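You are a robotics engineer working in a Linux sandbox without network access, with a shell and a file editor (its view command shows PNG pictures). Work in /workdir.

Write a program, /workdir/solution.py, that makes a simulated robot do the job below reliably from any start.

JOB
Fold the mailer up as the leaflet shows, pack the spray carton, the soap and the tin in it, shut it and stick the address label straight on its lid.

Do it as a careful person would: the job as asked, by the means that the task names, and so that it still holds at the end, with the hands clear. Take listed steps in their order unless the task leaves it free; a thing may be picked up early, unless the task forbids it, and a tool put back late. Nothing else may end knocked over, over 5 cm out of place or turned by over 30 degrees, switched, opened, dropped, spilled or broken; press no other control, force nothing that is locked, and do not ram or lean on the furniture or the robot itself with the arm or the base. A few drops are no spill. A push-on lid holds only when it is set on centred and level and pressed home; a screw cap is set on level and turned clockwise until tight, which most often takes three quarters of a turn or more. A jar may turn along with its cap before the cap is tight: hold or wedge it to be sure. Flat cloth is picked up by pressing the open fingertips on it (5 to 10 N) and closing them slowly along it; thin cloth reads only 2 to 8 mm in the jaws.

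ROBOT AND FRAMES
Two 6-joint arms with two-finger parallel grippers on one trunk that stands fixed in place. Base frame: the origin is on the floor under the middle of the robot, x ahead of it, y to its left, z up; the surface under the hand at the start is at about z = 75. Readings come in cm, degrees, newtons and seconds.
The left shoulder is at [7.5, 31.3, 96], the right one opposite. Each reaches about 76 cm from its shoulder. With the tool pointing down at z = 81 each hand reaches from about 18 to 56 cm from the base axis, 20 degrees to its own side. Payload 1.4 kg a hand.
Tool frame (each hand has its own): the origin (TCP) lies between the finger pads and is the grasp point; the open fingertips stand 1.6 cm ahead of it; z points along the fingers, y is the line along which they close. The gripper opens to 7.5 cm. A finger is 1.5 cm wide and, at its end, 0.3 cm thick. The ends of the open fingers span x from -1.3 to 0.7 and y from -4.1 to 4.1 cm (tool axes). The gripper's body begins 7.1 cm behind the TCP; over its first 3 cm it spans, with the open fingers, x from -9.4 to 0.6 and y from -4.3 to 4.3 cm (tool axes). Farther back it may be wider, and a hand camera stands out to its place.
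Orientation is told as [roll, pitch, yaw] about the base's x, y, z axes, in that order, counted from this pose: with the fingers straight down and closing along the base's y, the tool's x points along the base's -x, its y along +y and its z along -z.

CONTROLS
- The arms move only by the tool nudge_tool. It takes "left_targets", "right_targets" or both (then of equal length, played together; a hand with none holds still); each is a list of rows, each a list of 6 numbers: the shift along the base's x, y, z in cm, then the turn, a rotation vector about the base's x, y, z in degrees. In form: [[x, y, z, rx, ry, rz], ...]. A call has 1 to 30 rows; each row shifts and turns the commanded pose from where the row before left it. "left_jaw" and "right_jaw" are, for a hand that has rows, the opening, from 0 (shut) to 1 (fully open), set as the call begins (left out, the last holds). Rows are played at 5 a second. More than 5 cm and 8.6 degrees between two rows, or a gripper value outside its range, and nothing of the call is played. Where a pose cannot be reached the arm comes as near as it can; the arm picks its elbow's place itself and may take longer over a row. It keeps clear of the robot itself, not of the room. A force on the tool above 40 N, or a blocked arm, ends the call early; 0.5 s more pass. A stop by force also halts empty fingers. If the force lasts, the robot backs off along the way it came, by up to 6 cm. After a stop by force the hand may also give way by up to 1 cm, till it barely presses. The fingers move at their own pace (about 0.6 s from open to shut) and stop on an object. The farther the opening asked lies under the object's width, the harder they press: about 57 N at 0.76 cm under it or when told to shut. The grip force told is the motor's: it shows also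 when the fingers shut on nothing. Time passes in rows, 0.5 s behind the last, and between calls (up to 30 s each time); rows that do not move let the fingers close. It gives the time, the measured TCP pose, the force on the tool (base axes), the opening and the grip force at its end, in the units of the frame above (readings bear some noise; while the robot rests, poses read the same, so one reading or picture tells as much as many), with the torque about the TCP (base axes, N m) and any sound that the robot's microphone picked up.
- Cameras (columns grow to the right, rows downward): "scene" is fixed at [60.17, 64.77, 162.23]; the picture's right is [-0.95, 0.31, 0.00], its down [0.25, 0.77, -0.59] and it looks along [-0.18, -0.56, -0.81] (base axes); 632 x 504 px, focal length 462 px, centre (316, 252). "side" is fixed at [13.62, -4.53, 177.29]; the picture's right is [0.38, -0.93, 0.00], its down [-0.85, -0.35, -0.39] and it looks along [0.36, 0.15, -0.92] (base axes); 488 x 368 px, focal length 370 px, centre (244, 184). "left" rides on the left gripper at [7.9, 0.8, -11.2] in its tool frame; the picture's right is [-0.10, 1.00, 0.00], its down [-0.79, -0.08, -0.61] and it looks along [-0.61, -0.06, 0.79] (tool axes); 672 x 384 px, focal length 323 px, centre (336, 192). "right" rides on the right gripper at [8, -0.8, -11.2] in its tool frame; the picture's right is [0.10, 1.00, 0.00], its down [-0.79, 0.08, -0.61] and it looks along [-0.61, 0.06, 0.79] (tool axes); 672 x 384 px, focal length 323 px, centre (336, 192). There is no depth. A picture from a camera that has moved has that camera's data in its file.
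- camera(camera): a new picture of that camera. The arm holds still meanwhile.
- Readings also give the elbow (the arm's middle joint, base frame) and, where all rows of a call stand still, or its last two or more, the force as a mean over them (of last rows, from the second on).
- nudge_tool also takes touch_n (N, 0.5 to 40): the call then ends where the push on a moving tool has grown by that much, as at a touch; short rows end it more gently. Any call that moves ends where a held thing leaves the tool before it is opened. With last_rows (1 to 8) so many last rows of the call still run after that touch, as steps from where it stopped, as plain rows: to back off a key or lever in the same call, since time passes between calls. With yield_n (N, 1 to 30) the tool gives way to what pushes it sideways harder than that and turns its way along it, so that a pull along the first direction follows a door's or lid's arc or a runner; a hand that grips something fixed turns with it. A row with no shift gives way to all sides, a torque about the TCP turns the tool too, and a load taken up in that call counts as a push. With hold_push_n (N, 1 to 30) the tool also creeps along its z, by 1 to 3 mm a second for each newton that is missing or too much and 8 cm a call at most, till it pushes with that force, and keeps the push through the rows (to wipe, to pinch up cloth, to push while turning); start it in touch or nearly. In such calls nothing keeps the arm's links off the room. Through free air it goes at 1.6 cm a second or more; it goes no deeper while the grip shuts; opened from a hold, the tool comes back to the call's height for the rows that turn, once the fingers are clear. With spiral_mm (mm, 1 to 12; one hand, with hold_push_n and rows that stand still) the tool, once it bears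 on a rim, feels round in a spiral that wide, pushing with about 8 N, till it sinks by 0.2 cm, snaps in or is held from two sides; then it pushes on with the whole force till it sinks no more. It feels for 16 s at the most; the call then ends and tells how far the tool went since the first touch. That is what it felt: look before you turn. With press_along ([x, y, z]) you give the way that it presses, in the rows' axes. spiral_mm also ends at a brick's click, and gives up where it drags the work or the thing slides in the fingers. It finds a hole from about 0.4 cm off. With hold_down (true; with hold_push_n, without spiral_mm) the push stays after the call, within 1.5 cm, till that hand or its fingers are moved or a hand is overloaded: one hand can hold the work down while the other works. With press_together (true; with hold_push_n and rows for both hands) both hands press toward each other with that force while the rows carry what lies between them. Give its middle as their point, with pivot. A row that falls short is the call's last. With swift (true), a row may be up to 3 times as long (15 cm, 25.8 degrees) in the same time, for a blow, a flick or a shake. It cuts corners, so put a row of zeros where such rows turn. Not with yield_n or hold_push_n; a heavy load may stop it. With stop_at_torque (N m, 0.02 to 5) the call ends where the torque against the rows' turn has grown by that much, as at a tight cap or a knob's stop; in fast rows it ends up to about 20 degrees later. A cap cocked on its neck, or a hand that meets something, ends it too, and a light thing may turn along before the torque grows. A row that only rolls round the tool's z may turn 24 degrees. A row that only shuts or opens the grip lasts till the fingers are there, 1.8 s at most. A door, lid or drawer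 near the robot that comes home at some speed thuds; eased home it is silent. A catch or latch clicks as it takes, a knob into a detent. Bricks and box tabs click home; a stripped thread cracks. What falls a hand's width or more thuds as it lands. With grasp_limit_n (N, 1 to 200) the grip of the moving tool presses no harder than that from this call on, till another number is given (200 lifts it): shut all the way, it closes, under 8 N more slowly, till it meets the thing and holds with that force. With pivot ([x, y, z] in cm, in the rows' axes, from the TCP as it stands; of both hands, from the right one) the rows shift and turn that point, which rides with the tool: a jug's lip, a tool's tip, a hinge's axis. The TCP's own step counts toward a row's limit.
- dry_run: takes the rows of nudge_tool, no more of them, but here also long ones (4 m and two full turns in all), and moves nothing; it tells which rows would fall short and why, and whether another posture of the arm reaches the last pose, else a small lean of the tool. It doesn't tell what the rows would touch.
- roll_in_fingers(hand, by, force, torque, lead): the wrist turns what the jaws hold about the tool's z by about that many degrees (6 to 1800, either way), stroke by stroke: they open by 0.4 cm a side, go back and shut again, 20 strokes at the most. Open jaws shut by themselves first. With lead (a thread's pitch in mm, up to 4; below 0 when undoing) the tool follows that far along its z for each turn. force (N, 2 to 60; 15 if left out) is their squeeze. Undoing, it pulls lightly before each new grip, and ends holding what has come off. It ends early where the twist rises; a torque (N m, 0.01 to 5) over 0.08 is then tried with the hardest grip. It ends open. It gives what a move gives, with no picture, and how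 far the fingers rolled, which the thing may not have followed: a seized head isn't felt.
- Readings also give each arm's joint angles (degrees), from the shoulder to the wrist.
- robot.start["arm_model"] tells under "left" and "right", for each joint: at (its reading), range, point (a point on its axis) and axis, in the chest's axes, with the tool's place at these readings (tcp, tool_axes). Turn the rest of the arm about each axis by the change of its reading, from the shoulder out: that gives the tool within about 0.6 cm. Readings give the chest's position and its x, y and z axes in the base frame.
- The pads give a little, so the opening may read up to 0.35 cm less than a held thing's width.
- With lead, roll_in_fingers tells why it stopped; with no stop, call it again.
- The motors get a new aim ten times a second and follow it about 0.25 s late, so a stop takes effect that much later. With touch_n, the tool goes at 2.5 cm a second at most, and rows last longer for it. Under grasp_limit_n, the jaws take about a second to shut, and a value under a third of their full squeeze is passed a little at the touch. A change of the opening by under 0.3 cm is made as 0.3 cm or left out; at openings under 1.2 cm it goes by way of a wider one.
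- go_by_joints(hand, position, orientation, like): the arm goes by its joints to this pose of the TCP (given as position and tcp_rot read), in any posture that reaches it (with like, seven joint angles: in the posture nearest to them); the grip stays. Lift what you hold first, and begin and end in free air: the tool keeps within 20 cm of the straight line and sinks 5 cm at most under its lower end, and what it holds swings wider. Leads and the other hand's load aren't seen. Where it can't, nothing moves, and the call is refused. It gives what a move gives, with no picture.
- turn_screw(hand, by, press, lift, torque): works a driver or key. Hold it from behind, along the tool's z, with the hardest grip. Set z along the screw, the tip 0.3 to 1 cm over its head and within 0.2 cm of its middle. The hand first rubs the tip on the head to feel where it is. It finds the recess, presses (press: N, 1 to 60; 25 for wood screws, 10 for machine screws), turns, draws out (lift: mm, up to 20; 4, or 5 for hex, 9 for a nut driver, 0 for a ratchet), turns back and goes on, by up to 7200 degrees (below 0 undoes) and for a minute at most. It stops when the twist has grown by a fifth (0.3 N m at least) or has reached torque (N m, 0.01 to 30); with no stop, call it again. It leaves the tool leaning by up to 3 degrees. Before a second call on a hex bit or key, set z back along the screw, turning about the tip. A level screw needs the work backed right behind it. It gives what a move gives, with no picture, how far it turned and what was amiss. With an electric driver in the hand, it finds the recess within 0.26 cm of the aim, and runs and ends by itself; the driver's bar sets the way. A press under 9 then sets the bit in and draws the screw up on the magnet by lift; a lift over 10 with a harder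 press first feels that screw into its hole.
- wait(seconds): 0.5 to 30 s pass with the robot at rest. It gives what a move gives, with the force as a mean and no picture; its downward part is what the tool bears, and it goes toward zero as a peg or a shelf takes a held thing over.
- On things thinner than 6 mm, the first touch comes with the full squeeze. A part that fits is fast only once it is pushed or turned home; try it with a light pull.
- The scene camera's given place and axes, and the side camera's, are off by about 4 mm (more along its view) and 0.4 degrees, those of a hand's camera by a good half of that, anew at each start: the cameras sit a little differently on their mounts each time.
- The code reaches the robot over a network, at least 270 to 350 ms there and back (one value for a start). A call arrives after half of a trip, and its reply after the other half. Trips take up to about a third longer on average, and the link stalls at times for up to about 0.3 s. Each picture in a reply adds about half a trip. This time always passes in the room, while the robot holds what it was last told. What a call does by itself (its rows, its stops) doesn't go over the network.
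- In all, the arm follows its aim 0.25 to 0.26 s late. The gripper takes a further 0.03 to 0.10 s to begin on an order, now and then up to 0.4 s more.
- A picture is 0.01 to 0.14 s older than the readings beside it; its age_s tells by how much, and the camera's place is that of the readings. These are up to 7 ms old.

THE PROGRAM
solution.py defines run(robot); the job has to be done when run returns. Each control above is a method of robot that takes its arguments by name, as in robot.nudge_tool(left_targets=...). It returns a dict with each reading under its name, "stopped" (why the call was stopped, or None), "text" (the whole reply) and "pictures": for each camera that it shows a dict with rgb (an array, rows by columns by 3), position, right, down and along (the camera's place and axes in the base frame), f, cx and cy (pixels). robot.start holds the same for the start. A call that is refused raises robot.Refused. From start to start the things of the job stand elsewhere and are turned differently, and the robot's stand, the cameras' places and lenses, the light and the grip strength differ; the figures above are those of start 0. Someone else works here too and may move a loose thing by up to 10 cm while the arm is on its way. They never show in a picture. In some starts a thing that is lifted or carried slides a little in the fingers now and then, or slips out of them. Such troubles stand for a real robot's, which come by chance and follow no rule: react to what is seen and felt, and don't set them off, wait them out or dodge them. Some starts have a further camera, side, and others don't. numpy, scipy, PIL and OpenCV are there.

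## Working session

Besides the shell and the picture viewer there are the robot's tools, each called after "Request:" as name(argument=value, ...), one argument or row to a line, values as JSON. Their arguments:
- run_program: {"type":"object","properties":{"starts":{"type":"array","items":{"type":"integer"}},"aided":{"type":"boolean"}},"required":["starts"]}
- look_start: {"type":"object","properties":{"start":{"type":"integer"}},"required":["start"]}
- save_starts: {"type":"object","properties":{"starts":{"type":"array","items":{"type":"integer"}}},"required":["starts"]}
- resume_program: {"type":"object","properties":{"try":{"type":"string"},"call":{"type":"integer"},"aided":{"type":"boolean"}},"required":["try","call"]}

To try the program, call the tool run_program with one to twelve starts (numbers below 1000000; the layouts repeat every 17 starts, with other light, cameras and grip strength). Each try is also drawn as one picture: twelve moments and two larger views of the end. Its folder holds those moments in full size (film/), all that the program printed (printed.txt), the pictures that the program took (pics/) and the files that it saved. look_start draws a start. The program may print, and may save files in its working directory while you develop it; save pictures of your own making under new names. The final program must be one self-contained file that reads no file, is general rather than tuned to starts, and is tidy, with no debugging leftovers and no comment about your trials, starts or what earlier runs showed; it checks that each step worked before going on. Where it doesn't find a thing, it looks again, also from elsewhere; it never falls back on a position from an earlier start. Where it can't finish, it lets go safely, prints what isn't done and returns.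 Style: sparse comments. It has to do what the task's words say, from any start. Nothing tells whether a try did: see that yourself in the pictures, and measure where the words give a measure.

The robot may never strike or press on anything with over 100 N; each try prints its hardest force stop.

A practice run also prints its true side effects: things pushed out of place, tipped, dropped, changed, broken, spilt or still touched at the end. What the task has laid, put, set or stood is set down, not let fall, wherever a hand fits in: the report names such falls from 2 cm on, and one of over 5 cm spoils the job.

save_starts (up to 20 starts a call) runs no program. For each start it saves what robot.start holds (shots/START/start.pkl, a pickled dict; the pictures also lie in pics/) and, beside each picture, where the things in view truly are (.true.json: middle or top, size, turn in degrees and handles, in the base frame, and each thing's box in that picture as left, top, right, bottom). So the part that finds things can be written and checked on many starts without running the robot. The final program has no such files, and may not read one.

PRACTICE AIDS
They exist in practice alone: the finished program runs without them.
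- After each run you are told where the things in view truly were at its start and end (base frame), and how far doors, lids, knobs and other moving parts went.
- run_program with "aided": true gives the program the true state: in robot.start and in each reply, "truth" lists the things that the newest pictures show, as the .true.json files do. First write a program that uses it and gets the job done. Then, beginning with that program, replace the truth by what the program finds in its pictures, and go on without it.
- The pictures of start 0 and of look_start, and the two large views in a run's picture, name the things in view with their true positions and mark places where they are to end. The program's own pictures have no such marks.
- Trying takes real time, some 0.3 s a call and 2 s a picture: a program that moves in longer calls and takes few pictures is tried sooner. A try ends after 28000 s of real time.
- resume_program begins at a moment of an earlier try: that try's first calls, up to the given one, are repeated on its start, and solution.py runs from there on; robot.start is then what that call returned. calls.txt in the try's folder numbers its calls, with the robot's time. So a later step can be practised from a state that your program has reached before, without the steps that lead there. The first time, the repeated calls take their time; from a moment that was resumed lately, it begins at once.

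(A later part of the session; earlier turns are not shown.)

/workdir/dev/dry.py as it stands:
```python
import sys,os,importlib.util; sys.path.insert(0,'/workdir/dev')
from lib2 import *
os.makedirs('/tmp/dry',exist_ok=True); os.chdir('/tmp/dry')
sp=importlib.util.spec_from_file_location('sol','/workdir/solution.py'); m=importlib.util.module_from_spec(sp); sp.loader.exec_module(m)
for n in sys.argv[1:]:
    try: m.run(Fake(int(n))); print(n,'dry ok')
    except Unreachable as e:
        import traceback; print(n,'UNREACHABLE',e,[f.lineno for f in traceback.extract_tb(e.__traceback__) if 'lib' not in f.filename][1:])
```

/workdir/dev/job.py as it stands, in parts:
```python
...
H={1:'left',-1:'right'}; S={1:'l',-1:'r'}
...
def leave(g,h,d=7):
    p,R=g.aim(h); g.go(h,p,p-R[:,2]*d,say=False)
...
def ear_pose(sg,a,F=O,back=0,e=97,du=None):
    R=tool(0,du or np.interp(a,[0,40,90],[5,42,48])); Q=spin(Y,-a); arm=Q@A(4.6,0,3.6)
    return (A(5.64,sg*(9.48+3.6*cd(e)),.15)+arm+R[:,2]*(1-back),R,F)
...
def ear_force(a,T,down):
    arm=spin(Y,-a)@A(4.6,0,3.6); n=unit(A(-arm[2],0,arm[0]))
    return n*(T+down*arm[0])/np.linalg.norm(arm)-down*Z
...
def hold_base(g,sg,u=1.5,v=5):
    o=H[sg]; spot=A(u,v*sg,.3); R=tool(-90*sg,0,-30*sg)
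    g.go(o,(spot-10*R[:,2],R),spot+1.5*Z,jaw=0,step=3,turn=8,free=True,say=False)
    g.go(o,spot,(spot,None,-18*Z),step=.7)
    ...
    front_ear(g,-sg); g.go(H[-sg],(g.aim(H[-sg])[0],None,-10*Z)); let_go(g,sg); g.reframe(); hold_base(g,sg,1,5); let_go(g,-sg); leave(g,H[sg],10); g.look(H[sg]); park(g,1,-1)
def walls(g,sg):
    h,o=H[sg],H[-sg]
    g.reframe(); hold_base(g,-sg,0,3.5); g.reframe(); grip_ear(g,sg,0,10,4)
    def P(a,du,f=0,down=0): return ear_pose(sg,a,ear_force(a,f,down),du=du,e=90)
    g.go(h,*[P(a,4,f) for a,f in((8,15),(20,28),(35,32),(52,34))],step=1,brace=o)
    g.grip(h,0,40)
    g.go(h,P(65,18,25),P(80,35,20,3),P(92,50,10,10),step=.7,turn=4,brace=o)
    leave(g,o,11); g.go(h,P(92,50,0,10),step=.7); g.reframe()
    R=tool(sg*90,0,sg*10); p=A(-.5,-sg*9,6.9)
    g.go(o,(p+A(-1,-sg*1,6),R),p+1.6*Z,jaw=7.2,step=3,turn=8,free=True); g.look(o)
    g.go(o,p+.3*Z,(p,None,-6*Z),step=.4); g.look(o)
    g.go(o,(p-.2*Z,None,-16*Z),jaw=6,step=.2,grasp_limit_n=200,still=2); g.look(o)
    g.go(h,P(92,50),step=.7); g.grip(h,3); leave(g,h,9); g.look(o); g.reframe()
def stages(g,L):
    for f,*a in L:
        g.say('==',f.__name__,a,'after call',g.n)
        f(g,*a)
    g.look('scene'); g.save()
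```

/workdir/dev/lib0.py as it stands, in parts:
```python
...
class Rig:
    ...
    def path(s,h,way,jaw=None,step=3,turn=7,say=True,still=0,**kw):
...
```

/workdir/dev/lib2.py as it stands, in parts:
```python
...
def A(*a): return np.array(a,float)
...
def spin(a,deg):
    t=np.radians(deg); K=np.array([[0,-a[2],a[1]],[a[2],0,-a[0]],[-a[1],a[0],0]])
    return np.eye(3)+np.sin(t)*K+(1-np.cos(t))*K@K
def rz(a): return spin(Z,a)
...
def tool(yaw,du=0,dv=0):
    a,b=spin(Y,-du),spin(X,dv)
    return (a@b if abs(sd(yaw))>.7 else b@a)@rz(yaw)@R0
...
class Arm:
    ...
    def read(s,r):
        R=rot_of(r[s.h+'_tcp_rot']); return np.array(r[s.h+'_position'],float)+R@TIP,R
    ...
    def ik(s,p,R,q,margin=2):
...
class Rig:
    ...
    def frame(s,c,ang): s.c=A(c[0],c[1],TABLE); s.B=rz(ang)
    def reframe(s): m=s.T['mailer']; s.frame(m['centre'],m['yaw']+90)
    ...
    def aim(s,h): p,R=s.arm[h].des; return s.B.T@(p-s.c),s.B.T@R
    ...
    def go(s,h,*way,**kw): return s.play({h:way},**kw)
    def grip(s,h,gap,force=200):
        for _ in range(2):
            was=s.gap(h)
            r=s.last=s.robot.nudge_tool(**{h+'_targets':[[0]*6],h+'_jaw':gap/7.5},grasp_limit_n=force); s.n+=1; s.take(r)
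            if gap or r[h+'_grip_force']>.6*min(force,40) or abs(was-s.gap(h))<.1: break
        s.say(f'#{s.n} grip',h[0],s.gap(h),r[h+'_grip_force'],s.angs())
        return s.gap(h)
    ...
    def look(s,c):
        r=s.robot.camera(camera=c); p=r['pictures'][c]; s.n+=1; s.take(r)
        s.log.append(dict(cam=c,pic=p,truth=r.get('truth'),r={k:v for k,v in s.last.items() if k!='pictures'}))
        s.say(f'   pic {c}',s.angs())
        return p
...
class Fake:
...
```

View /tmp/m.png

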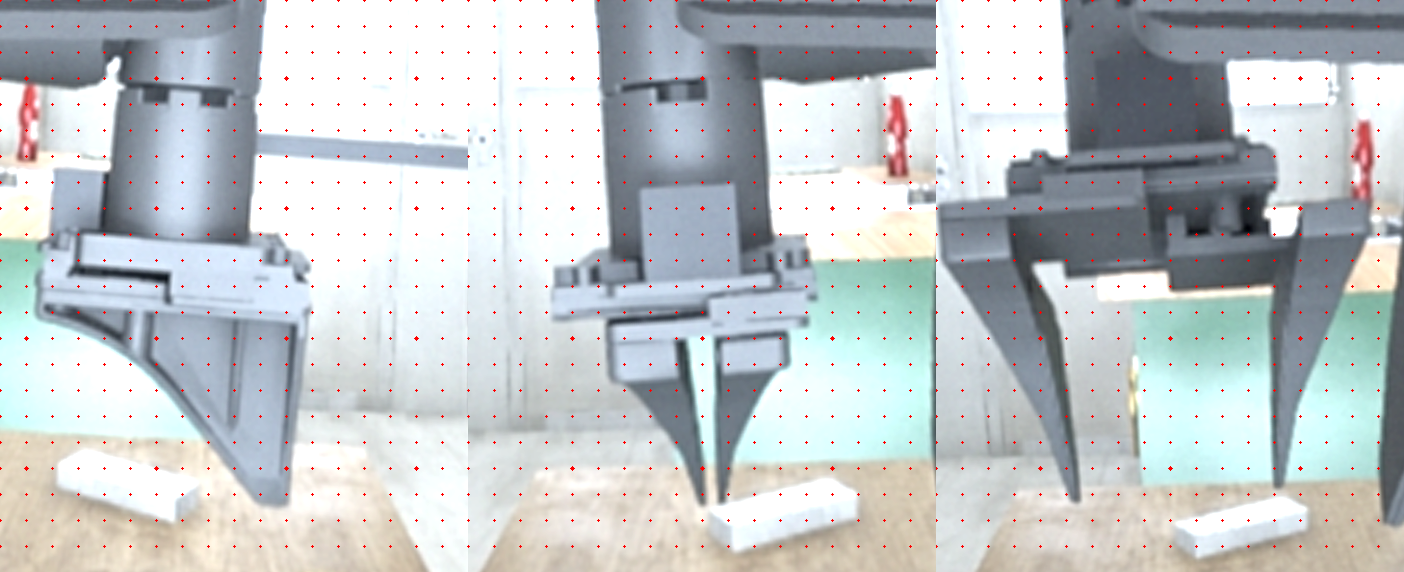

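```bash
cd /workdir; cat > /tmp/t.py <<'E'
import sys; sys.path.insert(0,'/workdir/dev')
from job import *
import os; os.chdir('/tmp')
for c in ((38,7),(38,0),(35,10),(42,7)):
  for sg in (1,-1):
    for yaw in (90,75):
      g=Rig(Fake(3)); g.frame(c,0); a=g.arm[H[sg]]
      try:
        g.go(H[sg],(A(-.7,sg*10,16),tool(0,0,-sg*30)),(A(-.7,sg*5,6.2),rz(-sg*(90-yaw))@tool(sg*90,0,-sg*45)),say=False); print(c,H[sg],yaw,a.q.round())
      except Unreachable as e: print(c,H[sg],yaw,'no',e)
print(a.rng)
E
python3 /tmp/t.py
```

```text
(38, 7) left 90 [14. 11. 96. 74. 90. 14.]
(38, 7) left 75 [14. 11. 96. 74. 90. 14.]
(38, 7) right 90 no right [37.3   1.69 81.81] z[-0.01  0.7  -0.72] q[ 26.25  33.7  120.25   3.5   50.88 116.  ]
(38, 7) right 75 [44. 16. 89. 74. 90. 44.]
(38, 0) left 90 [14. 11. 96. 74. 90. 14.]
(38, 0) left 75 [14. 11. 96. 74. 90. 14.]
(38, 0) right 90 [44. 16. 89. 74. 90. 44.]
(38, 0) right 75 [44. 16. 89. 74. 90. 44.]
(35, 10) left 90 [14. 11. 96. 74. 90. 14.]
(35, 10) left 75 [14. 11. 96. 74. 90. 14.]
(35, 10) right 90 no right [34.3   4.38 82.42] z[-0.02  0.69 -0.73] q[ 32.22  30.98 122.81   0.7   53.6  116.  ]
(35, 10) right 75 [44. 16. 89. 74. 90. 44.]
(42, 7) left 90 [14. 11. 96. 74. 90. 14.]
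(42, 7) left 75 [14. 11. 96. 74. 90. 14.]
(42, 7) right 90 no right [41.3  2.  81.2] z[-0.    0.71 -0.71] q[ 24.25  39.66 111.54   6.48  49.85 116.  ]
(42, 7) right 75 [44. 16. 89. 74. 90. 44.]
[[-148.  173.]
 [ -88.  118.]
 [   2.  175.]
 [ -88.   88.]
 [   2.  178.]
 [-118.  118.]]
```

```bash
cd /workdir; python3 - <<'E'
s=open('dev/job.py').read()
i=s.index('def walls('); j=s.index('def stages')
s=s[:i]+'''def back_up(g,sg):
    h,o=H[sg],H[-sg]
    g.reframe(); spot=A(-.5,-sg*3.5,.3); R=tool(90*sg,0,30*sg)
    g.go(o,(spot-12*R[:,2],R),spot+1.5*Z,jaw=4.5,step=3,turn=8,free=True,say=False); g.go(o,spot,(spot,None,-20*Z),step=.7); g.reframe()
    def P(a,du,f=0,down=0,back=0): return ear_pose(sg,a,ear_force(a,f,down),back,du=du,e=92)
    g.go(h,P(0,0,back=9),P(0,-15,back=4),jaw=4,step=4,turn=8,free=True,say=False); g.go(h,P(0,-15),free=True,step=1.5); g.look(h); g.grip(h,0)
    g.go(h,*[P(a,a-15,8) for a in(15,30,45,60,70)],step=1,turn=5,brace=o)
    g.go(h,*[P(a,a-15) for a in(55,40,32)],step=1.5,turn=7,brace=o); g.grip(h,2)
    g.go(h,P(30,-12),turn=8); g.grip(h,0)
    g.go(h,*[P(a,a-42,8) for a in(45,60,75)],P(92,52,5,8),step=1,turn=5,brace=o)
    leave(g,o,11); g.go(h,P(92,52,0,10),step=.7); g.reframe()
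def bars(g,sg):
    h,o=H[sg],H[-sg]
    def P(u,z,tilt=0,down=0): return A(u,-sg*5,z),spin(Y,-tilt)@rz(sg*10)@tool(-sg*90,0,sg*45),-down*Z
    p=g.aim(o)[0]
    g.go(o,(p+A(-2,0,5),tool(0,10,sg*30)),P(-2.5,13),P(-2,8.5,8),jaw=7.5,step=3,turn=8,free=True); g.look(o)
    g.go(o,P(-2,7,8),P(-2,6.7,8,8),step=.4); g.look(o)
    g.go(o,P(-.8,6.5,5,10),P(-.5,6.2,0,20),step=.4,turn=2); g.look(o)
    g.go(o,P(-.3,6.1,0,25),jaw=5.5,step=.2,still=2); g.look(o)
    p,R=g.aim(h); g.go(h,p,step=.7); g.grip(h,3); g.go(h,p+A(-2,0,5),(p+A(-2,sg*6,9),tool(0,25,-sg*20))); g.look(o); g.reframe()
'''+s[j:]
open('dev/job.py','w').write(s)
E
cat > solution.py <<'E'
import sys; sys.path.insert(0,'/workdir/dev')
from job import *
def run(robot):
    g=Rig(robot); g.look('scene'); g.reframe()
    stages(g,[(back_up,1),(bars,1),(roll,1)])
E
AT=39,7 python3 dev/dry.py 3 | tail -3
```

```text
3 UNREACHABLE left [49.53 16.35 83.34] z[-0.14  0.   -0.99] q[15.09 81.05  4.   86.   87.83 14.99] [5, 159, 141]
```

Request:
resume_program(
  try="040_start3",
  call=93,
  aided=true,
)

```text
start 3: the program crashed; ended at 236 s after 3 calls; force stops 0; side effects: order box is still touched; order box right front ear is still touched; picture: runs/044_start3/film.png
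truly, at the start (base frame, cm): mailer middle [40.2, 9.3, 75.1], turned -89.0 degrees; spray carton middle [42.0, 47.9, 75.9], turned -149.0 degrees; mailer inside top [40.6, 9.3, 75.3], turned -89.0 degrees; soap middle [31.4, -19.2, 75.8], turned 57.0 degrees; tin middle [29.3, 31.5, 75.8], turned 24.0 degrees; address label middle [54.8, -23.6, 82.5], turned -67.0 degrees; mailer left front ear middle [30.9, 21.1, 75.1], turned to -0.0 degrees (shut 90.0, open 0.0); mailer right front ear middle [31.5, -2.9, 75.1], turned to -0.0 degrees (shut 90.0, open 0.0); mailer left outer wall middle [39.9, 22.6, 75.1], turned to -0.0 degrees (shut 90.0, open 0.0); mailer left wall top middle [39.8, 26.3, 75.1], turned to 0.0 degrees (shut 90.0, open 0.0); mailer left inner wall middle [39.7, 30.1, 75.1], turned to 0.0 degrees (shut 90.0, open 0.0); mailer front wall middle [31.1, 9.1, 75.1], turned to 0.0 degrees (shut 90.0, open 0.0); mailer right wall top middle [40.6, -7.8, 75.1], turned to 0.0 degrees (shut 90.0, open 0.0); mailer right outer wall middle [40.5, -4.0, 75.1], turned to -0.0 degrees (shut 90.0, open 0.0); mailer right inner wall middle [40.6, -11.5, 75.1], turned to 0.0 degrees (shut 90.0, open 0.0); mailer left back ear middle [48.9, 21.5, 75.1], turned to 0.0 degrees (shut 90.0, open 0.0)
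truly, at the end (base frame, cm): mailer middle [38.3, 7.1, 75.1], turned -88.0 degrees; spray carton middle [42.0, 47.9, 75.9], turned -149.0 degrees; mailer inside top [38.7, 7.1, 75.3], turned -88.0 degrees; soap middle [31.4, -19.2, 75.8], turned 57.0 degrees; tin middle [29.3, 31.5, 75.8], turned 24.0 degrees; address label middle [54.8, -23.6, 82.5], turned -67.0 degrees; mailer right front ear middle [33.8, -1.1, 78.9], turned to 126.4 degrees (shut 90.0, open 0.0); mailer right outer wall middle [38.7, -6.2, 75.1], turned to 0.0 degrees (shut 90.0, open 0.0); mailer right back ear middle [47.5, -1.9, 77.7], turned to 95.6 degrees (shut 90.0, open 0.0); mailer front wall middle [31.6, 6.9, 78.4], turned to 71.8 degrees (shut 90.0, open 0.0); mailer back wall middle [47.4, 7.3, 75.1], turned to 0.0 degrees (shut 90.0, open 0.0); mailer right wall top middle [38.8, -10.0, 75.2], turned to 6.5 degrees (shut 90.0, open 0.0); mailer left front ear middle [33.7, 15.9, 79.1], turned to 103.5 degrees (shut 90.0, open 0.0); mailer right inner wall middle [38.9, -13.5, 76.4], turned to 13.0 degrees (shut 90.0, open 0.0); mailer left back ear middle [47.0, 16.9, 77.7], turned to 87.8 degrees (shut 90.0, open 0.0); mailer lid middle [56.4, 7.5, 75.2], turned to -0.0 degrees (shut 90.0, open 0.0)
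truly, parts that move: mailer left front ear turns from 90 (shut) to 0 (open) degrees: -0 at the start, -0 to 103.6 on the way, 103.5 at the end; mailer right front ear turns from 90 (shut) to 0 (open) degrees: -0 at the start, -0 to 126.4 on the way, 126.4 at the end; mailer left outer wall turns from 90 (shut) to 0 (open) degrees: -0 at the start, -0 to 0.1 on the way, 0.1 at the end; mailer left wall top turns from 90 (shut) to 0 (open) degrees: 0 at the start, 0 to 0.6 on the way, 0.6 at the end; mailer left inner wall turns from 90 (shut) to 0 (open) degrees: 0 at the start, 0 to 19.7 on the way, 19.7 at the end; mailer front wall turns from 90 (shut) to 0 (open) degrees: 0 at the start, 0 to 72.2 on the way, 71.8 at the end; mailer right wall top turns from 90 (shut) to 0 (open) degrees: 0 at the start, 0 to 6.6 on the way, 6.5 at the end; mailer right outer wall turns from 90 (shut) to 0 (open) degrees: -0 at the start, -0 to 0.1 on the way, 0 at the end
Traceback (most recent call last):
  File "solution.py", line 5, in run
    stages(g,[(back_up,1),(bars,1),(roll,1)])
    ~~~~~~^^^^^^^^^^^^^^^^^^^^^^^^^^^^^^^^^^^
  File "/workdir/dev/job.py", line 159, in stages
    f(g,*a)
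    ~^^^^^^
  File "/workdir/dev/job.py", line 141, in back_up
    g.go(h,P(0,0,back=9),P(0,-15,back=4),jaw=4,step=4,turn=8,free=True,say=False); g.go(h,P(0,-15),free=True,step=1.5); g.look(h); g.grip(h,0)
    ~~~~^^^^^^^^^^^^^^^^^^^^^^^^^^^^^^^^^^^^^^^^^^^^^^^^^^^^^^^^^^^^^^^^^^^^^^^^^
  File "/workdir/dev/lib2.py", line 116, in go
    def go(s,h,*way,**kw): return s.play({h:way},**kw)
                                  ~~~~~~^^^^^^^^^^^^^^
  File "/workdir/dev/lib2.py", line 99, in play
    rows={h:[arms[h].row(*P[min(j,len(P)-1)]) for j in range(n)] for h,P in plans.items()}
             ~~~~~~~~~~~^^^^^^^^^^^^^^^^^^^^^
  File "/workdir/dev/lib2.py", line 59, in row
    if e>.15: raise Unreachable(f'{s.h} {p} z{R[:,2]} q{q}')
              ^^^^^^^^^^^^^^^^^^^^^^^^^^^^^^^^^^^^^^^^^^^^^^
lib2.Unreachable: left [48.49 16.82 83.34] z[-0.14 -0.01 -0.99] q[14.62 75.57 14.58 86.   87.61 16.5 ]
```

```bash
cd /workdir; cat $(ls -dt runs/*|head -1)/o.txt | grep -v '\] e.*| $' | grep -v 'pic [a-z]* $' | head -c 6000
```

```text
   pic scene @=(39.4, 7.3, 75.1, 3, 0) fwa=69 lbea=88 lfea=104 liwa=20 lwto=1 rfea=103 riwa=13 rwto=7
== back_up [1] after call 1
#3 r [-0.5 -3.5  0.3] e [-0.3 -0.3  0.1] F [-1 -2 25] g 4.47 | @=(38.3, 7.1, 75.1, 2, 0) fwa=72 rbea=96 rfea=126 rwto=6
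```

```bash
cd /workdir; python3 - <<'E'
s=open('dev/job.py').read()
i=s.index('def back_up('); j=s.index('def bars')
s=s[:i]+'''def back_up(g,sg):
    h,o=H[sg],H[-sg]
    g.reframe(); hold_base(g,-sg,.5,3.5); g.reframe()
    def P(a,du,f=0,down=0,back=0): return ear_pose(sg,a,ear_force(a,f,down),back,du=du+.01,e=92)
    g.go(h,P(0,5,back=9),P(0,2,back=4),jaw=4,step=4,turn=8,free=True,say=False); g.go(h,P(0,0),free=True,step=1.5); g.look(h); g.grip(h,0)
    g.go(h,*[P(a,a,8) for a in(15,30,45,56)],step=1,turn=5,brace=o)
    g.go(h,*[P(a,a) for a in(40,26)],step=1.5,turn=7,brace=o); g.grip(h,2)
    g.go(h,P(24,0),turn=8); g.grip(h,0)
    g.go(h,*[P(a,a-24,8) for a in(40,55,68,78)],step=1,turn=5,brace=o); g.grip(h,0,12)
    g.go(h,P(85,54,25,8),P(94,52,10,12),step=.5,turn=5,brace=o); g.grip(h,0)
    leave(g,o,11); g.go(h,P(94,52,0,10),step=.7); g.reframe()
'''+s[j:]
open('dev/job.py','w').write(s)
E
AT=39,7 python3 dev/dry.py 3 | tail -3
```

```text
3 dry ok
```

Request:
resume_program(
  try="040_start3",
  call=93,
  aided=true,
)

```text
start 3: the program ran to its end; ended at 318 s after 53 calls; force stops 0; side effects: order box right front ear is still touched; order box right side is still touched; picture: runs/045_start3/film.png
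truly, at the start (base frame, cm): mailer middle [40.2, 9.3, 75.1], turned -89.0 degrees; spray carton middle [42.0, 47.9, 75.9], turned -149.0 degrees; mailer inside top [40.6, 9.3, 75.3], turned -89.0 degrees; soap middle [31.4, -19.2, 75.8], turned 57.0 degrees; tin middle [29.3, 31.5, 75.8], turned 24.0 degrees; address label middle [54.8, -23.6, 82.5], turned -67.0 degrees; mailer left front ear middle [30.9, 21.1, 75.1], turned to -0.0 degrees (shut 90.0, open 0.0); mailer right front ear middle [31.5, -2.9, 75.1], turned to -0.0 degrees (shut 90.0, open 0.0); mailer left outer wall middle [39.9, 22.6, 75.1], turned to -0.0 degrees (shut 90.0, open 0.0); mailer left wall top middle [39.8, 26.3, 75.1], turned to 0.0 degrees (shut 90.0, open 0.0); mailer left inner wall middle [39.7, 30.1, 75.1], turned to 0.0 degrees (shut 90.0, open 0.0); mailer front wall middle [31.1, 9.1, 75.1], turned to 0.0 degrees (shut 90.0, open 0.0); mailer right wall top middle [40.6, -7.8, 75.1], turned to 0.0 degrees (shut 90.0, open 0.0); mailer right outer wall middle [40.5, -4.0, 75.1], turned to -0.0 degrees (shut 90.0, open 0.0); mailer right inner wall middle [40.6, -11.5, 75.1], turned to 0.0 degrees (shut 90.0, open 0.0); mailer left back ear middle [48.9, 21.5, 75.1], turned to 0.0 degrees (shut 90.0, open 0.0)
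truly, at the end (base frame, cm): mailer middle [40.3, 6.0, 75.2], turned -73.0 degrees; spray carton middle [42.0, 47.9, 75.9], turned -149.0 degrees; mailer inside top [40.7, 6.1, 75.3], turned -73.0 degrees; soap middle [31.4, -19.2, 75.8], turned 57.0 degrees; tin middle [29.3, 31.5, 75.8], turned 24.0 degrees; address label middle [54.8, -23.6, 82.5], turned -67.0 degrees; mailer right front ear middle [34.0, -3.7, 76.9], turned to 143.3 degrees (shut 90.0, open 0.0); mailer front wall middle [31.6, 3.4, 75.4], turned to 4.4 degrees (shut 90.0, open 0.0); mailer left front ear middle [29.3, 12.0, 77.8], turned to 103.7 degrees (shut 90.0, open 0.0); mailer right outer wall middle [44.1, -6.8, 75.1], turned to -0.1 degrees (shut 90.0, open 0.0); mailer left outer wall middle [36.4, 18.7, 75.2], turned to -0.0 degrees (shut 90.0, open 0.0); mailer left back ear middle [44.6, 17.7, 78.8], turned to 79.7 degrees (shut 90.0, open 0.0); mailer left wall top middle [35.3, 22.3, 75.2], turned to 0.7 degrees (shut 90.0, open 0.0); mailer right back ear middle [50.2, -0.8, 78.9], turned to 93.7 degrees (shut 90.0, open 0.0); mailer right inner wall middle [46.2, -13.8, 76.3], turned to 12.4 degrees (shut 90.0, open 0.0); mailer left inner wall middle [34.3, 25.7, 76.3], turned to 19.5 degrees (shut 90.0, open 0.0)
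truly, parts that move: mailer left front ear turns from 90 (shut) to 0 (open) degrees: -0 at the start, -0 to 103.7 on the way, 103.7 at the end; mailer right front ear turns from 90 (shut) to 0 (open) degrees: -0 at the start, -0 to 143.3 on the way, 143.3 at the end; mailer left outer wall turns from 90 (shut) to 0 (open) degrees: -0 at the start, -0 to 1.9 on the way, -0 at the end; mailer left wall top turns from 90 (shut) to 0 (open) degrees: 0 at the start, 0 to 0.7 on the way, 0.7 at the end; mailer left inner wall turns from 90 (shut) to 0 (open) degrees: 0 at the start, 0 to 19.7 on the way, 19.5 at the end; mailer front wall turns from 90 (shut) to 0 (open) degrees: 0 at the start, 0 to 68.7 on the way, 4.4 at the end; mailer right wall top turns from 90 (shut) to 0 (open) degrees: 0 at the start, 0 to 6.6 on the way, 6.2 at the end; mailer right outer wall turns from 90 (shut) to 0 (open) degrees: -0 at the start, -0.1 to 0.5 on the way, -0.1 at the end
```

```bash
cd /workdir; cat > dev/o.sh <<'E'
cat $(ls -dt /workdir/runs/*|head -1)/o.txt | grep -v '\] e.*| $' | grep -v 'pic [a-z]* $' | sed 's/  */ /g; s/\[ /[/g' | head -c ${1:-6000}
E
sh dev/o.sh
```

```text
 pic scene @=(39.4, 7.3, 75.1, 3, 0) fwa=69 lbea=88 lfea=104 liwa=20 lwto=1 rfea=103 riwa=13 rwto=7
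== back_up [1] after call 1
#3 r [0.5 -3.5 0.3] e [-0.4 -0.3 0.2] F [0 -2 22] g 0.0 | rbea=96 rlwi=1 rwto=6
#7 grip l 0.2 57.2 lbea=89
#8 l [6.1 9.4 5.4] e [-0.7 1.1 -1. ] F [3 0 -1] g 0.2 | @=(38.7, 7.5, 75.1, 7, 0) bwa=53 lbea=88
#9 l [8.6 9.4 4.5] e [-1.1 1.1 -0.7] F [-5 2 -3] g 0.2 | bwa=24 lbea=90
#10 grip l 2.0 0.0 bwa=19
#11 l [8.4 9.4 4.3] e [-0.2 0.2 0.1] F [-7 3 0] g 2.0 | bwa=18 lbea=99
#12 grip l 0.2 57.5 bwa=17 lbea=90
#13 l [3.9 9.4 4.8] e [0.2 0.8 0.4] F [3 1 6] g 0.2 | bwa=66 lbea=88 rbea=93
#14 grip l 0.26 14.5 bwa=65 lbea=89
#15 l [2.5 9.4 3.9] e [1.5 0.8 1.2] F [5 1 2] g 0.29 | bwa=66 lbea=90
#16 grip l 0.23 56.6 lbea=89
#18 l [2.5 9.4 3.9] e [1.3 0.6 1.3] F [2 0 -1] g 0.2 | @=(38.4, 7.1, 75.4, 6, 2) lbea=90 lowa=2 rbea=91
== bars [1] after call 18
#19 r [-2. -5. 8.5] e [-0.1 0.1 0.2] F [3 0 0] g 7.51 | @=(38.4, 7.1, 75.5, 6, 2) bwa=65 lfea=103
 pic right fwa=68
#21 r [-2. -5. 6.7] e [-0.3 0.3 0.8] F [-1 -1 14] g 7.48 | @=(38.5, 7.1, 75.1, 7, 0) fwa=66 lbea=88 lowa=1 rfea=117
#23 r [-0.5 -5. 6.2] e [-5.5 -1.7 -3.8] F [-7 4 18] g 7.51 | @=(39.6, 6.4, 75.2, 14, 0) fwa=14 lbea=82 lowa=0 rbea=94 rfea=129
 pic right @=(39.7, 6.3, 75.2, 14, 0) fwa=10 rfea=127
#25 r [-0.3 -5. 6.1] e [-6.2 -2.4 -4.7] F [-9 2 22] g 5.77 | @=(40.1, 6.1, 75.2, 16, 0) fwa=6 lbea=80 rfea=138
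#27 l [4. 9.3 3.9] e [1.2 0.4 1.3] F [2 1 -1] g 0.2 | rfea=139
#28 grip l 2.99 0.0 bwa=26
#29 l [2. 15.3 12.9] e [0. -0. -0.1] F [-3 -1 -2] g 2.99 | riwa=12
== roll [1] after call 30
 !! 31 ["left hand out of reach, approached as far as the arm can: row 6 (row 6: the arm would meet the robot's body; short by 0.5 cm and 1.0 degrees)"]
 pic left @=(40.2, 6.1, 75.2, 17, 0) fwa=5 rfea=140
 !! 33 ["left hand out of reach, approached as far as the arm can: row 1 (row 1: the arm would meet the robot's body; short by 1.5 cm and 2.0 degrees)"]
#34 l [-0.5 12.8 9.6] e [-0.6 -0. -0.6] F [-4 2 -1] g 7.51 | @=(40.2, 6.0, 75.2, 17, 0) rfea=141
#39 l [-0.5 8.3 3.6] e [-0.8 0.3 -0.9] F [-1 3 0] g 3.6 | rfea=142
#44 grip l 0.0 10.6 
#45 grip l 0.0 10.7 
#47 l [-0.5 9.5 2.8] e [-2.7 1.9 -2.6] F [1 1 6] g 0.0 | rfea=143
#49 l [-0.5 9.5 3.2] e [-0.6 -0. -0.1] F [-1 0 -1] g 2.99 | @=(40.3, 6.0, 75.2, 17, 0) fwa=4 lfea=104
```

```bash
cd /workdir; python3 - <<'E'
s=open('dev/job.py').read()
i=s.index('def back_up('); j=s.index('def stages')
s=s[:i]+'''def back_up(g,sg):
    h,o=H[sg],H[-sg]
    g.reframe(); hold_base(g,-sg,1,2); g.reframe()
    def P(a,du,f=0,down=0,back=0): return ear_pose(sg,a,ear_force(a,f,0)-down*Z,back,du=du,e=92)
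    g.go(h,P(0,5,back=9),P(0,2,back=4),jaw=4,step=4,turn=8,free=True,say=False); g.go(h,P(0,1),free=True,step=1.5); g.look(h); g.grip(h,0,8)
    g.go(h,P(8,2,22),P(18,4,34),P(28,8,34),step=1,turn=5,brace=o)
    g.go(h,P(45,24,24),P(60,39,22),P(72,51,22,3),step=1,turn=5,brace=o)
    g.go(h,P(82,51,20,9),P(94,51,5,14),step=.5,turn=5,brace=o,still=2)
    leave(g,o,11); g.go(h,P(94,51,0,12),step=.7); g.reframe()
def bars(g,sg):
    h,o=H[sg],H[-sg]
    def P(u,z,down=0,G=7.5):
        R=spin(Y,-13)@rz(sg*10)@tool(-sg*90,0,sg*45); y=R[:,1]*np.sign(R[0,1])
        return A(u,-sg*9,z)+y*G/2+rz(sg*10)@A(0,sg*4,-.5),R,-down*Z
    p=g.aim(o)[0]
    g.go(o,(p+A(-2,0,5),tool(0,10,sg*30)),P(-9.6,11),P(-9.6,5.8),jaw=7.5,step=3,turn=8,free=True); g.look(o)
    g.go(o,P(-6.6,5.8),P(-5.9,5.7),step=.6); g.look(o)
    g.go(o,P(-5.9,5.1,5),P(-5.9,4.9,18),step=.3,still=1); g.look(o)
    p,R=g.aim(h); g.go(h,p,step=.7); g.grip(h,3); g.go(h,p+A(-2,0,5),(p+A(0,sg*7,9),tool(0,15,-sg*20))); g.look(o); g.reframe()
'''+s[j:]
open('dev/job.py','w').write(s)
E
sed -i 's/,(roll,1)//' solution.py; AT=39,7 python3 dev/dry.py 3 | tail -3
```

```text
3 dry ok
```

Request:
resume_program(
  try="040_start3",
  call=93,
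  aided=true,
)

```text
start 3: the program ran to its end; ended at 274 s after 23 calls; force stops 0; side effects: none; picture: runs/046_start3/film.png
truly, at the start (base frame, cm): mailer middle [40.2, 9.3, 75.1], turned -89.0 degrees; spray carton middle [42.0, 47.9, 75.9], turned -149.0 degrees; mailer inside top [40.6, 9.3, 75.3], turned -89.0 degrees; soap middle [31.4, -19.2, 75.8], turned 57.0 degrees; tin middle [29.3, 31.5, 75.8], turned 24.0 degrees; address label middle [54.8, -23.6, 82.5], turned -67.0 degrees; mailer left front ear middle [30.9, 21.1, 75.1], turned to -0.0 degrees (shut 90.0, open 0.0); mailer right front ear middle [31.5, -2.9, 75.1], turned to -0.0 degrees (shut 90.0, open 0.0); mailer left outer wall middle [39.9, 22.6, 75.1], turned to -0.0 degrees (shut 90.0, open 0.0); mailer left wall top middle [39.8, 26.3, 75.1], turned to 0.0 degrees (shut 90.0, open 0.0); mailer left inner wall middle [39.7, 30.1, 75.1], turned to 0.0 degrees (shut 90.0, open 0.0); mailer front wall middle [31.1, 9.1, 75.1], turned to 0.0 degrees (shut 90.0, open 0.0); mailer right wall top middle [40.6, -7.8, 75.1], turned to 0.0 degrees (shut 90.0, open 0.0); mailer right outer wall middle [40.5, -4.0, 75.1], turned to -0.0 degrees (shut 90.0, open 0.0); mailer right inner wall middle [40.6, -11.5, 75.1], turned to 0.0 degrees (shut 90.0, open 0.0); mailer left back ear middle [48.9, 21.5, 75.1], turned to 0.0 degrees (shut 90.0, open 0.0)
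truly, at the end (base frame, cm): mailer middle [39.1, 6.7, 75.1], turned -78.0 degrees; spray carton middle [42.0, 47.9, 75.9], turned -149.0 degrees; mailer inside top [39.5, 6.8, 75.3], turned -78.0 degrees; soap middle [31.4, -19.2, 75.8], turned 57.0 degrees; tin middle [29.3, 31.5, 75.8], turned 24.0 degrees; address label middle [54.8, -23.6, 82.5], turned -67.0 degrees; mailer right front ear middle [36.7, -3.4, 79.1], turned to 92.5 degrees (shut 90.0, open 0.0); mailer right outer wall middle [41.8, -6.3, 75.2], turned to 0.1 degrees (shut 90.0, open 0.0); mailer front wall middle [32.5, 5.3, 78.4], turned to 70.4 degrees (shut 90.0, open 0.0); mailer right wall top middle [42.5, -10.0, 75.2], turned to 6.3 degrees (shut 90.0, open 0.0); mailer right back ear middle [47.4, -1.0, 79.2], turned to 96.0 degrees (shut 90.0, open 0.0); mailer left back ear middle [43.6, 17.6, 79.2], turned to 83.0 degrees (shut 90.0, open 0.0); mailer left lid wing middle [51.6, 20.7, 83.2], turned to 0.0 degrees (shut 90.0, open 0.0); mailer right inner wall middle [43.3, -13.5, 76.3], turned to 12.8 degrees (shut 90.0, open 0.0); mailer back wall middle [47.2, 8.4, 77.4], turned to 40.6 degrees (shut 90.0, open 0.0); mailer left inner wall middle [35.0, 26.9, 76.4], turned to 19.6 degrees (shut 90.0, open 0.0)
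truly, parts that move: mailer left front ear turns from 90 (shut) to 0 (open) degrees: -0 at the start, -0 to 103.6 on the way, 96.8 at the end; mailer right front ear turns from 90 (shut) to 0 (open) degrees: -0 at the start, -0 to 104.9 on the way, 92.5 at the end; mailer left outer wall turns from 90 (shut) to 0 (open) degrees: -0 at the start, -0 to 1 on the way, 0.3 at the end; mailer left wall top turns from 90 (shut) to 0 (open) degrees: 0 at the start, 0 to 0.6 on the way, 0.6 at the end; mailer left inner wall turns from 90 (shut) to 0 (open) degrees: 0 at the start, 0 to 19.7 on the way, 19.6 at the end; mailer front wall turns from 90 (shut) to 0 (open) degrees: 0 at the start, 0 to 70.4 on the way, 70.4 at the end; mailer right wall top turns from 90 (shut) to 0 (open) degrees: 0 at the start, 0 to 6.6 on the way, 6.3 at the end; mailer right outer wall turns from 90 (shut) to 0 (open) degrees: -0 at the start, -0.1 to 0.1 on the way, 0.1 at the end
```

```bash
cd /workdir; sh dev/o.sh
```

```text
 pic scene @=(39.4, 7.3, 75.1, 3, 0) fwa=69 lbea=88 lfea=104 liwa=20 lwto=1 rfea=103 riwa=13 rwto=7
== back_up [1] after call 1
#3 r [1. -2. 0.3] e [-0.3 -0.3 0.2] F [0 -2 23] g 0.0 | rbea=96 rwto=6
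#7 grip l 0.23 57.1 lbea=89
#8 l [8.2 9.4 4.5] e [-0.3 0.6 -0.5] F [10 -1 -5] g 0.29 | @=(39.1, 7.4, 75.1, 5, 0) bwa=22 lbea=90
#9 l [4.4 9.4 5. ] e [-0.5 0.9 -0.8] F [7 0 -1] g 0.26 | @=(38.7, 7.4, 75.1, 7, 0) bwa=66 lbea=88
#10 l [2.5 9.4 3.9] e [-0.2 0.9 -0.4] F [4 1 10] g 0.29 | bwa=80
#12 l [2.5 9.4 3.9] e [-1.5 0.9 -1.4] F [2 2 6] g 0.29 | @=(38.8, 7.4, 75.3, 9, 1) bwa=92 lbea=86 li=-3 lowa=1 rlwi=1
== bars [1] after call 12
#13 r [-6.7 -4.4 6.1] e [0.3 0.1 0.4] F [-1 -1 2] g 7.51 | @=(40.2, 7.0, 75.2, 16, 0) bwa=90 fwa=68 lbea=79 lfea=94 rfea=105
 pic right @=(40.2, 7.0, 75.1, 16, 0)
#15 r [-3. -4.4 6. ] e [-0.5 -0.1 0.1] F [-3 0 2] g 7.51 | @=(40.2, 7.0, 75.2, 17, 0) rfea=103
#17 r [-3. -4.4 5.2] e [-1.3 -2.3 -4.5] F [4 1 9] g 7.48 | @=(39.4, 7.0, 75.2, 13, 0) fwa=70 lbea=82 lfea=97 lowa=0 rfea=92
#19 l [4. 8.8 3.9] e [-0.7 0.7 -0.9] F [-1 1 -2] g 0.29 | @=(39.4, 6.8, 75.3, 12, 1) bwa=86 lbea=83 lowa=1
#20 grip l 2.99 0.1 @=(39.1, 6.7, 75.1, 12, 0) bwa=41 lowa=0
```

```bash
cd /workdir; sed -n 1,22p dev/calib.py; cat dev/dry.py; cat > /tmp/t.py <<'E'
import sys; sys.path.insert(0,'/workdir/dev')
from job import *
import os; os.chdir('/tmp')
for c in ((38,7),(38,0),(38,12)):
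  for sg in (1,-1):
    for yaw in (90,75):
      g=Rig(Fake(3)); g.frame(c,0); a=g.arm[H[sg]]; out=[]
      for t in (0,20,35,50):
        R=spin(Y,t)@rz(-sg*(90-yaw))@tool(sg*90,0,-sg*45); p=A(5.64,sg*7,0)+spin(Y,t)@A(-3,0,6)
        q,e=a.ik(g.c+p,R,a.ik(g.c+p,tool(sg*60,0,-sg*30),a.q)[0]); out.append(f'{t}:{e:.1f} j4={q[3]:.0f} j6={q[5]:.0f}')
      print(c,H[sg],yaw,out)
E
python3 /tmp/t.py
```

```text
import sys; sys.path.insert(0,'/workdir/dev')
from rect import *; from kin import *
from scipy.optimize import least_squares
from scipy import ndimage as ndi
HALF=[(-11.45,0),(-11.7,.7),(-12.5,1.1),(-12.5,9.48),(-12.35,9.48),(-12.2,12.1),(-10.8,14.55),(-6.3,14.55),(-5.9,14.3),None,(-5.7,14.8),(-5.7,16.73),(-5.4,16.73),(-5.1,24.),(5.1,24.),(5.4,16.73),(5.7,16.73),(5.7,14.8),None,
(5.9,14.3),(6.3,14.55),(10.8,14.55),(12.2,12.1),(12.3,10.2),None,(13.,10.2),(14.,11.9),(15.5,13.4),(17.3,14.6),(20.6,14.6),(22.7,8.75),(23.5,8.7),(23.5,8.3),(28,8.2),(29.2,7.6),(29.65,6.4),(29.65,0)]
def samples(H=HALF,ds=.4):
    P=[];N=[];I=[]
    for i,(a,b) in enumerate(zip(H[:-1],H[1:])):
        if a is None or b is None: continue
        a=np.array(a);b=np.array(b);L=np.linalg.norm(b-a)
        if L<1: continue
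        n=int(L/ds); t=(b-a)/L
        for k in range(n):
            p=a+(b-a)*(k+.5)/n
            for sg in(1,-1): P.append([p[0],sg*p[1]]);N.append([-t[1],sg*t[0]]);I.append((i,(k+.5)/n))
    return np.array(P),np.array(N),np.array(I)
def tealness(rgb):
    f=rgb.astype(np.float32); return ((f[...,1]+f[...,2])/2-f[...,0])
def moved(pic,x):
    Q=Rot.from_rotvec(x[3:]).as_matrix(); p=dict(pic)
    p['position']=np.array(pic['position'])+x[:3]
import sys,os,importlib.util; sys.path.insert(0,'/workdir/dev')
from lib2 import *
os.makedirs('/tmp/dry',exist_ok=True); os.chdir('/tmp/dry')
sp=importlib.util.spec_from_file_location('sol','/workdir/solution.py'); m=importlib.util.module_from_spec(sp); sp.loader.exec_module(m)
for n in sys.argv[1:]:
    try: m.run(Fake(int(n))); print(n,'dry ok')
    except Unreachable as e:
        import traceback; print(n,'UNREACHABLE',e,[f.lineno for f in traceback.extract_tb(e.__traceback__) if 'lib' not in f.filename][1:])
(38, 7) left 90 ['0:0.0 j4=28 j6=90', '20:0.0 j4=60 j6=90', '35:0.0 j4=84 j6=90', '50:13.4 j4=86 j6=91']
(38, 7) left 75 ['0:0.0 j4=50 j6=70', '20:0.0 j4=83 j6=70', '35:12.8 j4=86 j6=71', '50:17.6 j4=82 j6=73']
(38, 7) right 90 ['0:1.0 j4=6 j6=116', '20:0.4 j4=40 j6=116', '35:0.0 j4=67 j6=114', '50:6.7 j4=86 j6=110']
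(38, 7) right 75 ['0:0.0 j4=31 j6=98', '20:0.0 j4=67 j6=93', '35:7.3 j4=86 j6=90', '50:9.6 j4=86 j6=87']
(38, 0) left 90 ['0:0.0 j4=15 j6=106', '20:0.0 j4=49 j6=104', '35:0.0 j4=76 j6=101', '50:11.1 j4=86 j6=100']
(38, 0) left 75 ['0:0.0 j4=40 j6=84', '20:0.0 j4=75 j6=81', '35:11.1 j4=86 j6=79', '50:8.9 j4=86 j6=82']
(38, 0) right 90 ['0:0.0 j4=15 j6=106', '20:0.0 j4=49 j6=104', '35:0.0 j4=76 j6=101', '50:11.2 j4=86 j6=100']
(38, 0) right 75 ['0:0.0 j4=40 j6=84', '20:0.0 j4=75 j6=81', '35:11.1 j4=86 j6=79', '50:8.9 j4=86 j6=82']
(38, 12) left 90 ['0:0.0 j4=38 j6=78', '20:0.0 j4=68 j6=81', '35:2.1 j4=86 j6=83', '50:15.4 j4=86 j6=87']
(38, 12) left 75 ['0:0.0 j4=58 j6=61', '20:1.2 j4=86 j6=63', '35:13.6 j4=86 j6=66', '50:13.7 j4=86 j6=72']
(38, 12) right 90 ['0:3.2 j4=3 j6=116', '20:2.9 j4=35 j6=116', '35:2.0 j4=62 j6=116', '50:3.6 j4=86 j6=116']
(38, 12) right 75 ['0:0.0 j4=27 j6=106', '20:0.0 j4=63 j6=102', '35:3.0 j4=86 j6=98', '50:7.7 j4=86 j6=95']
```

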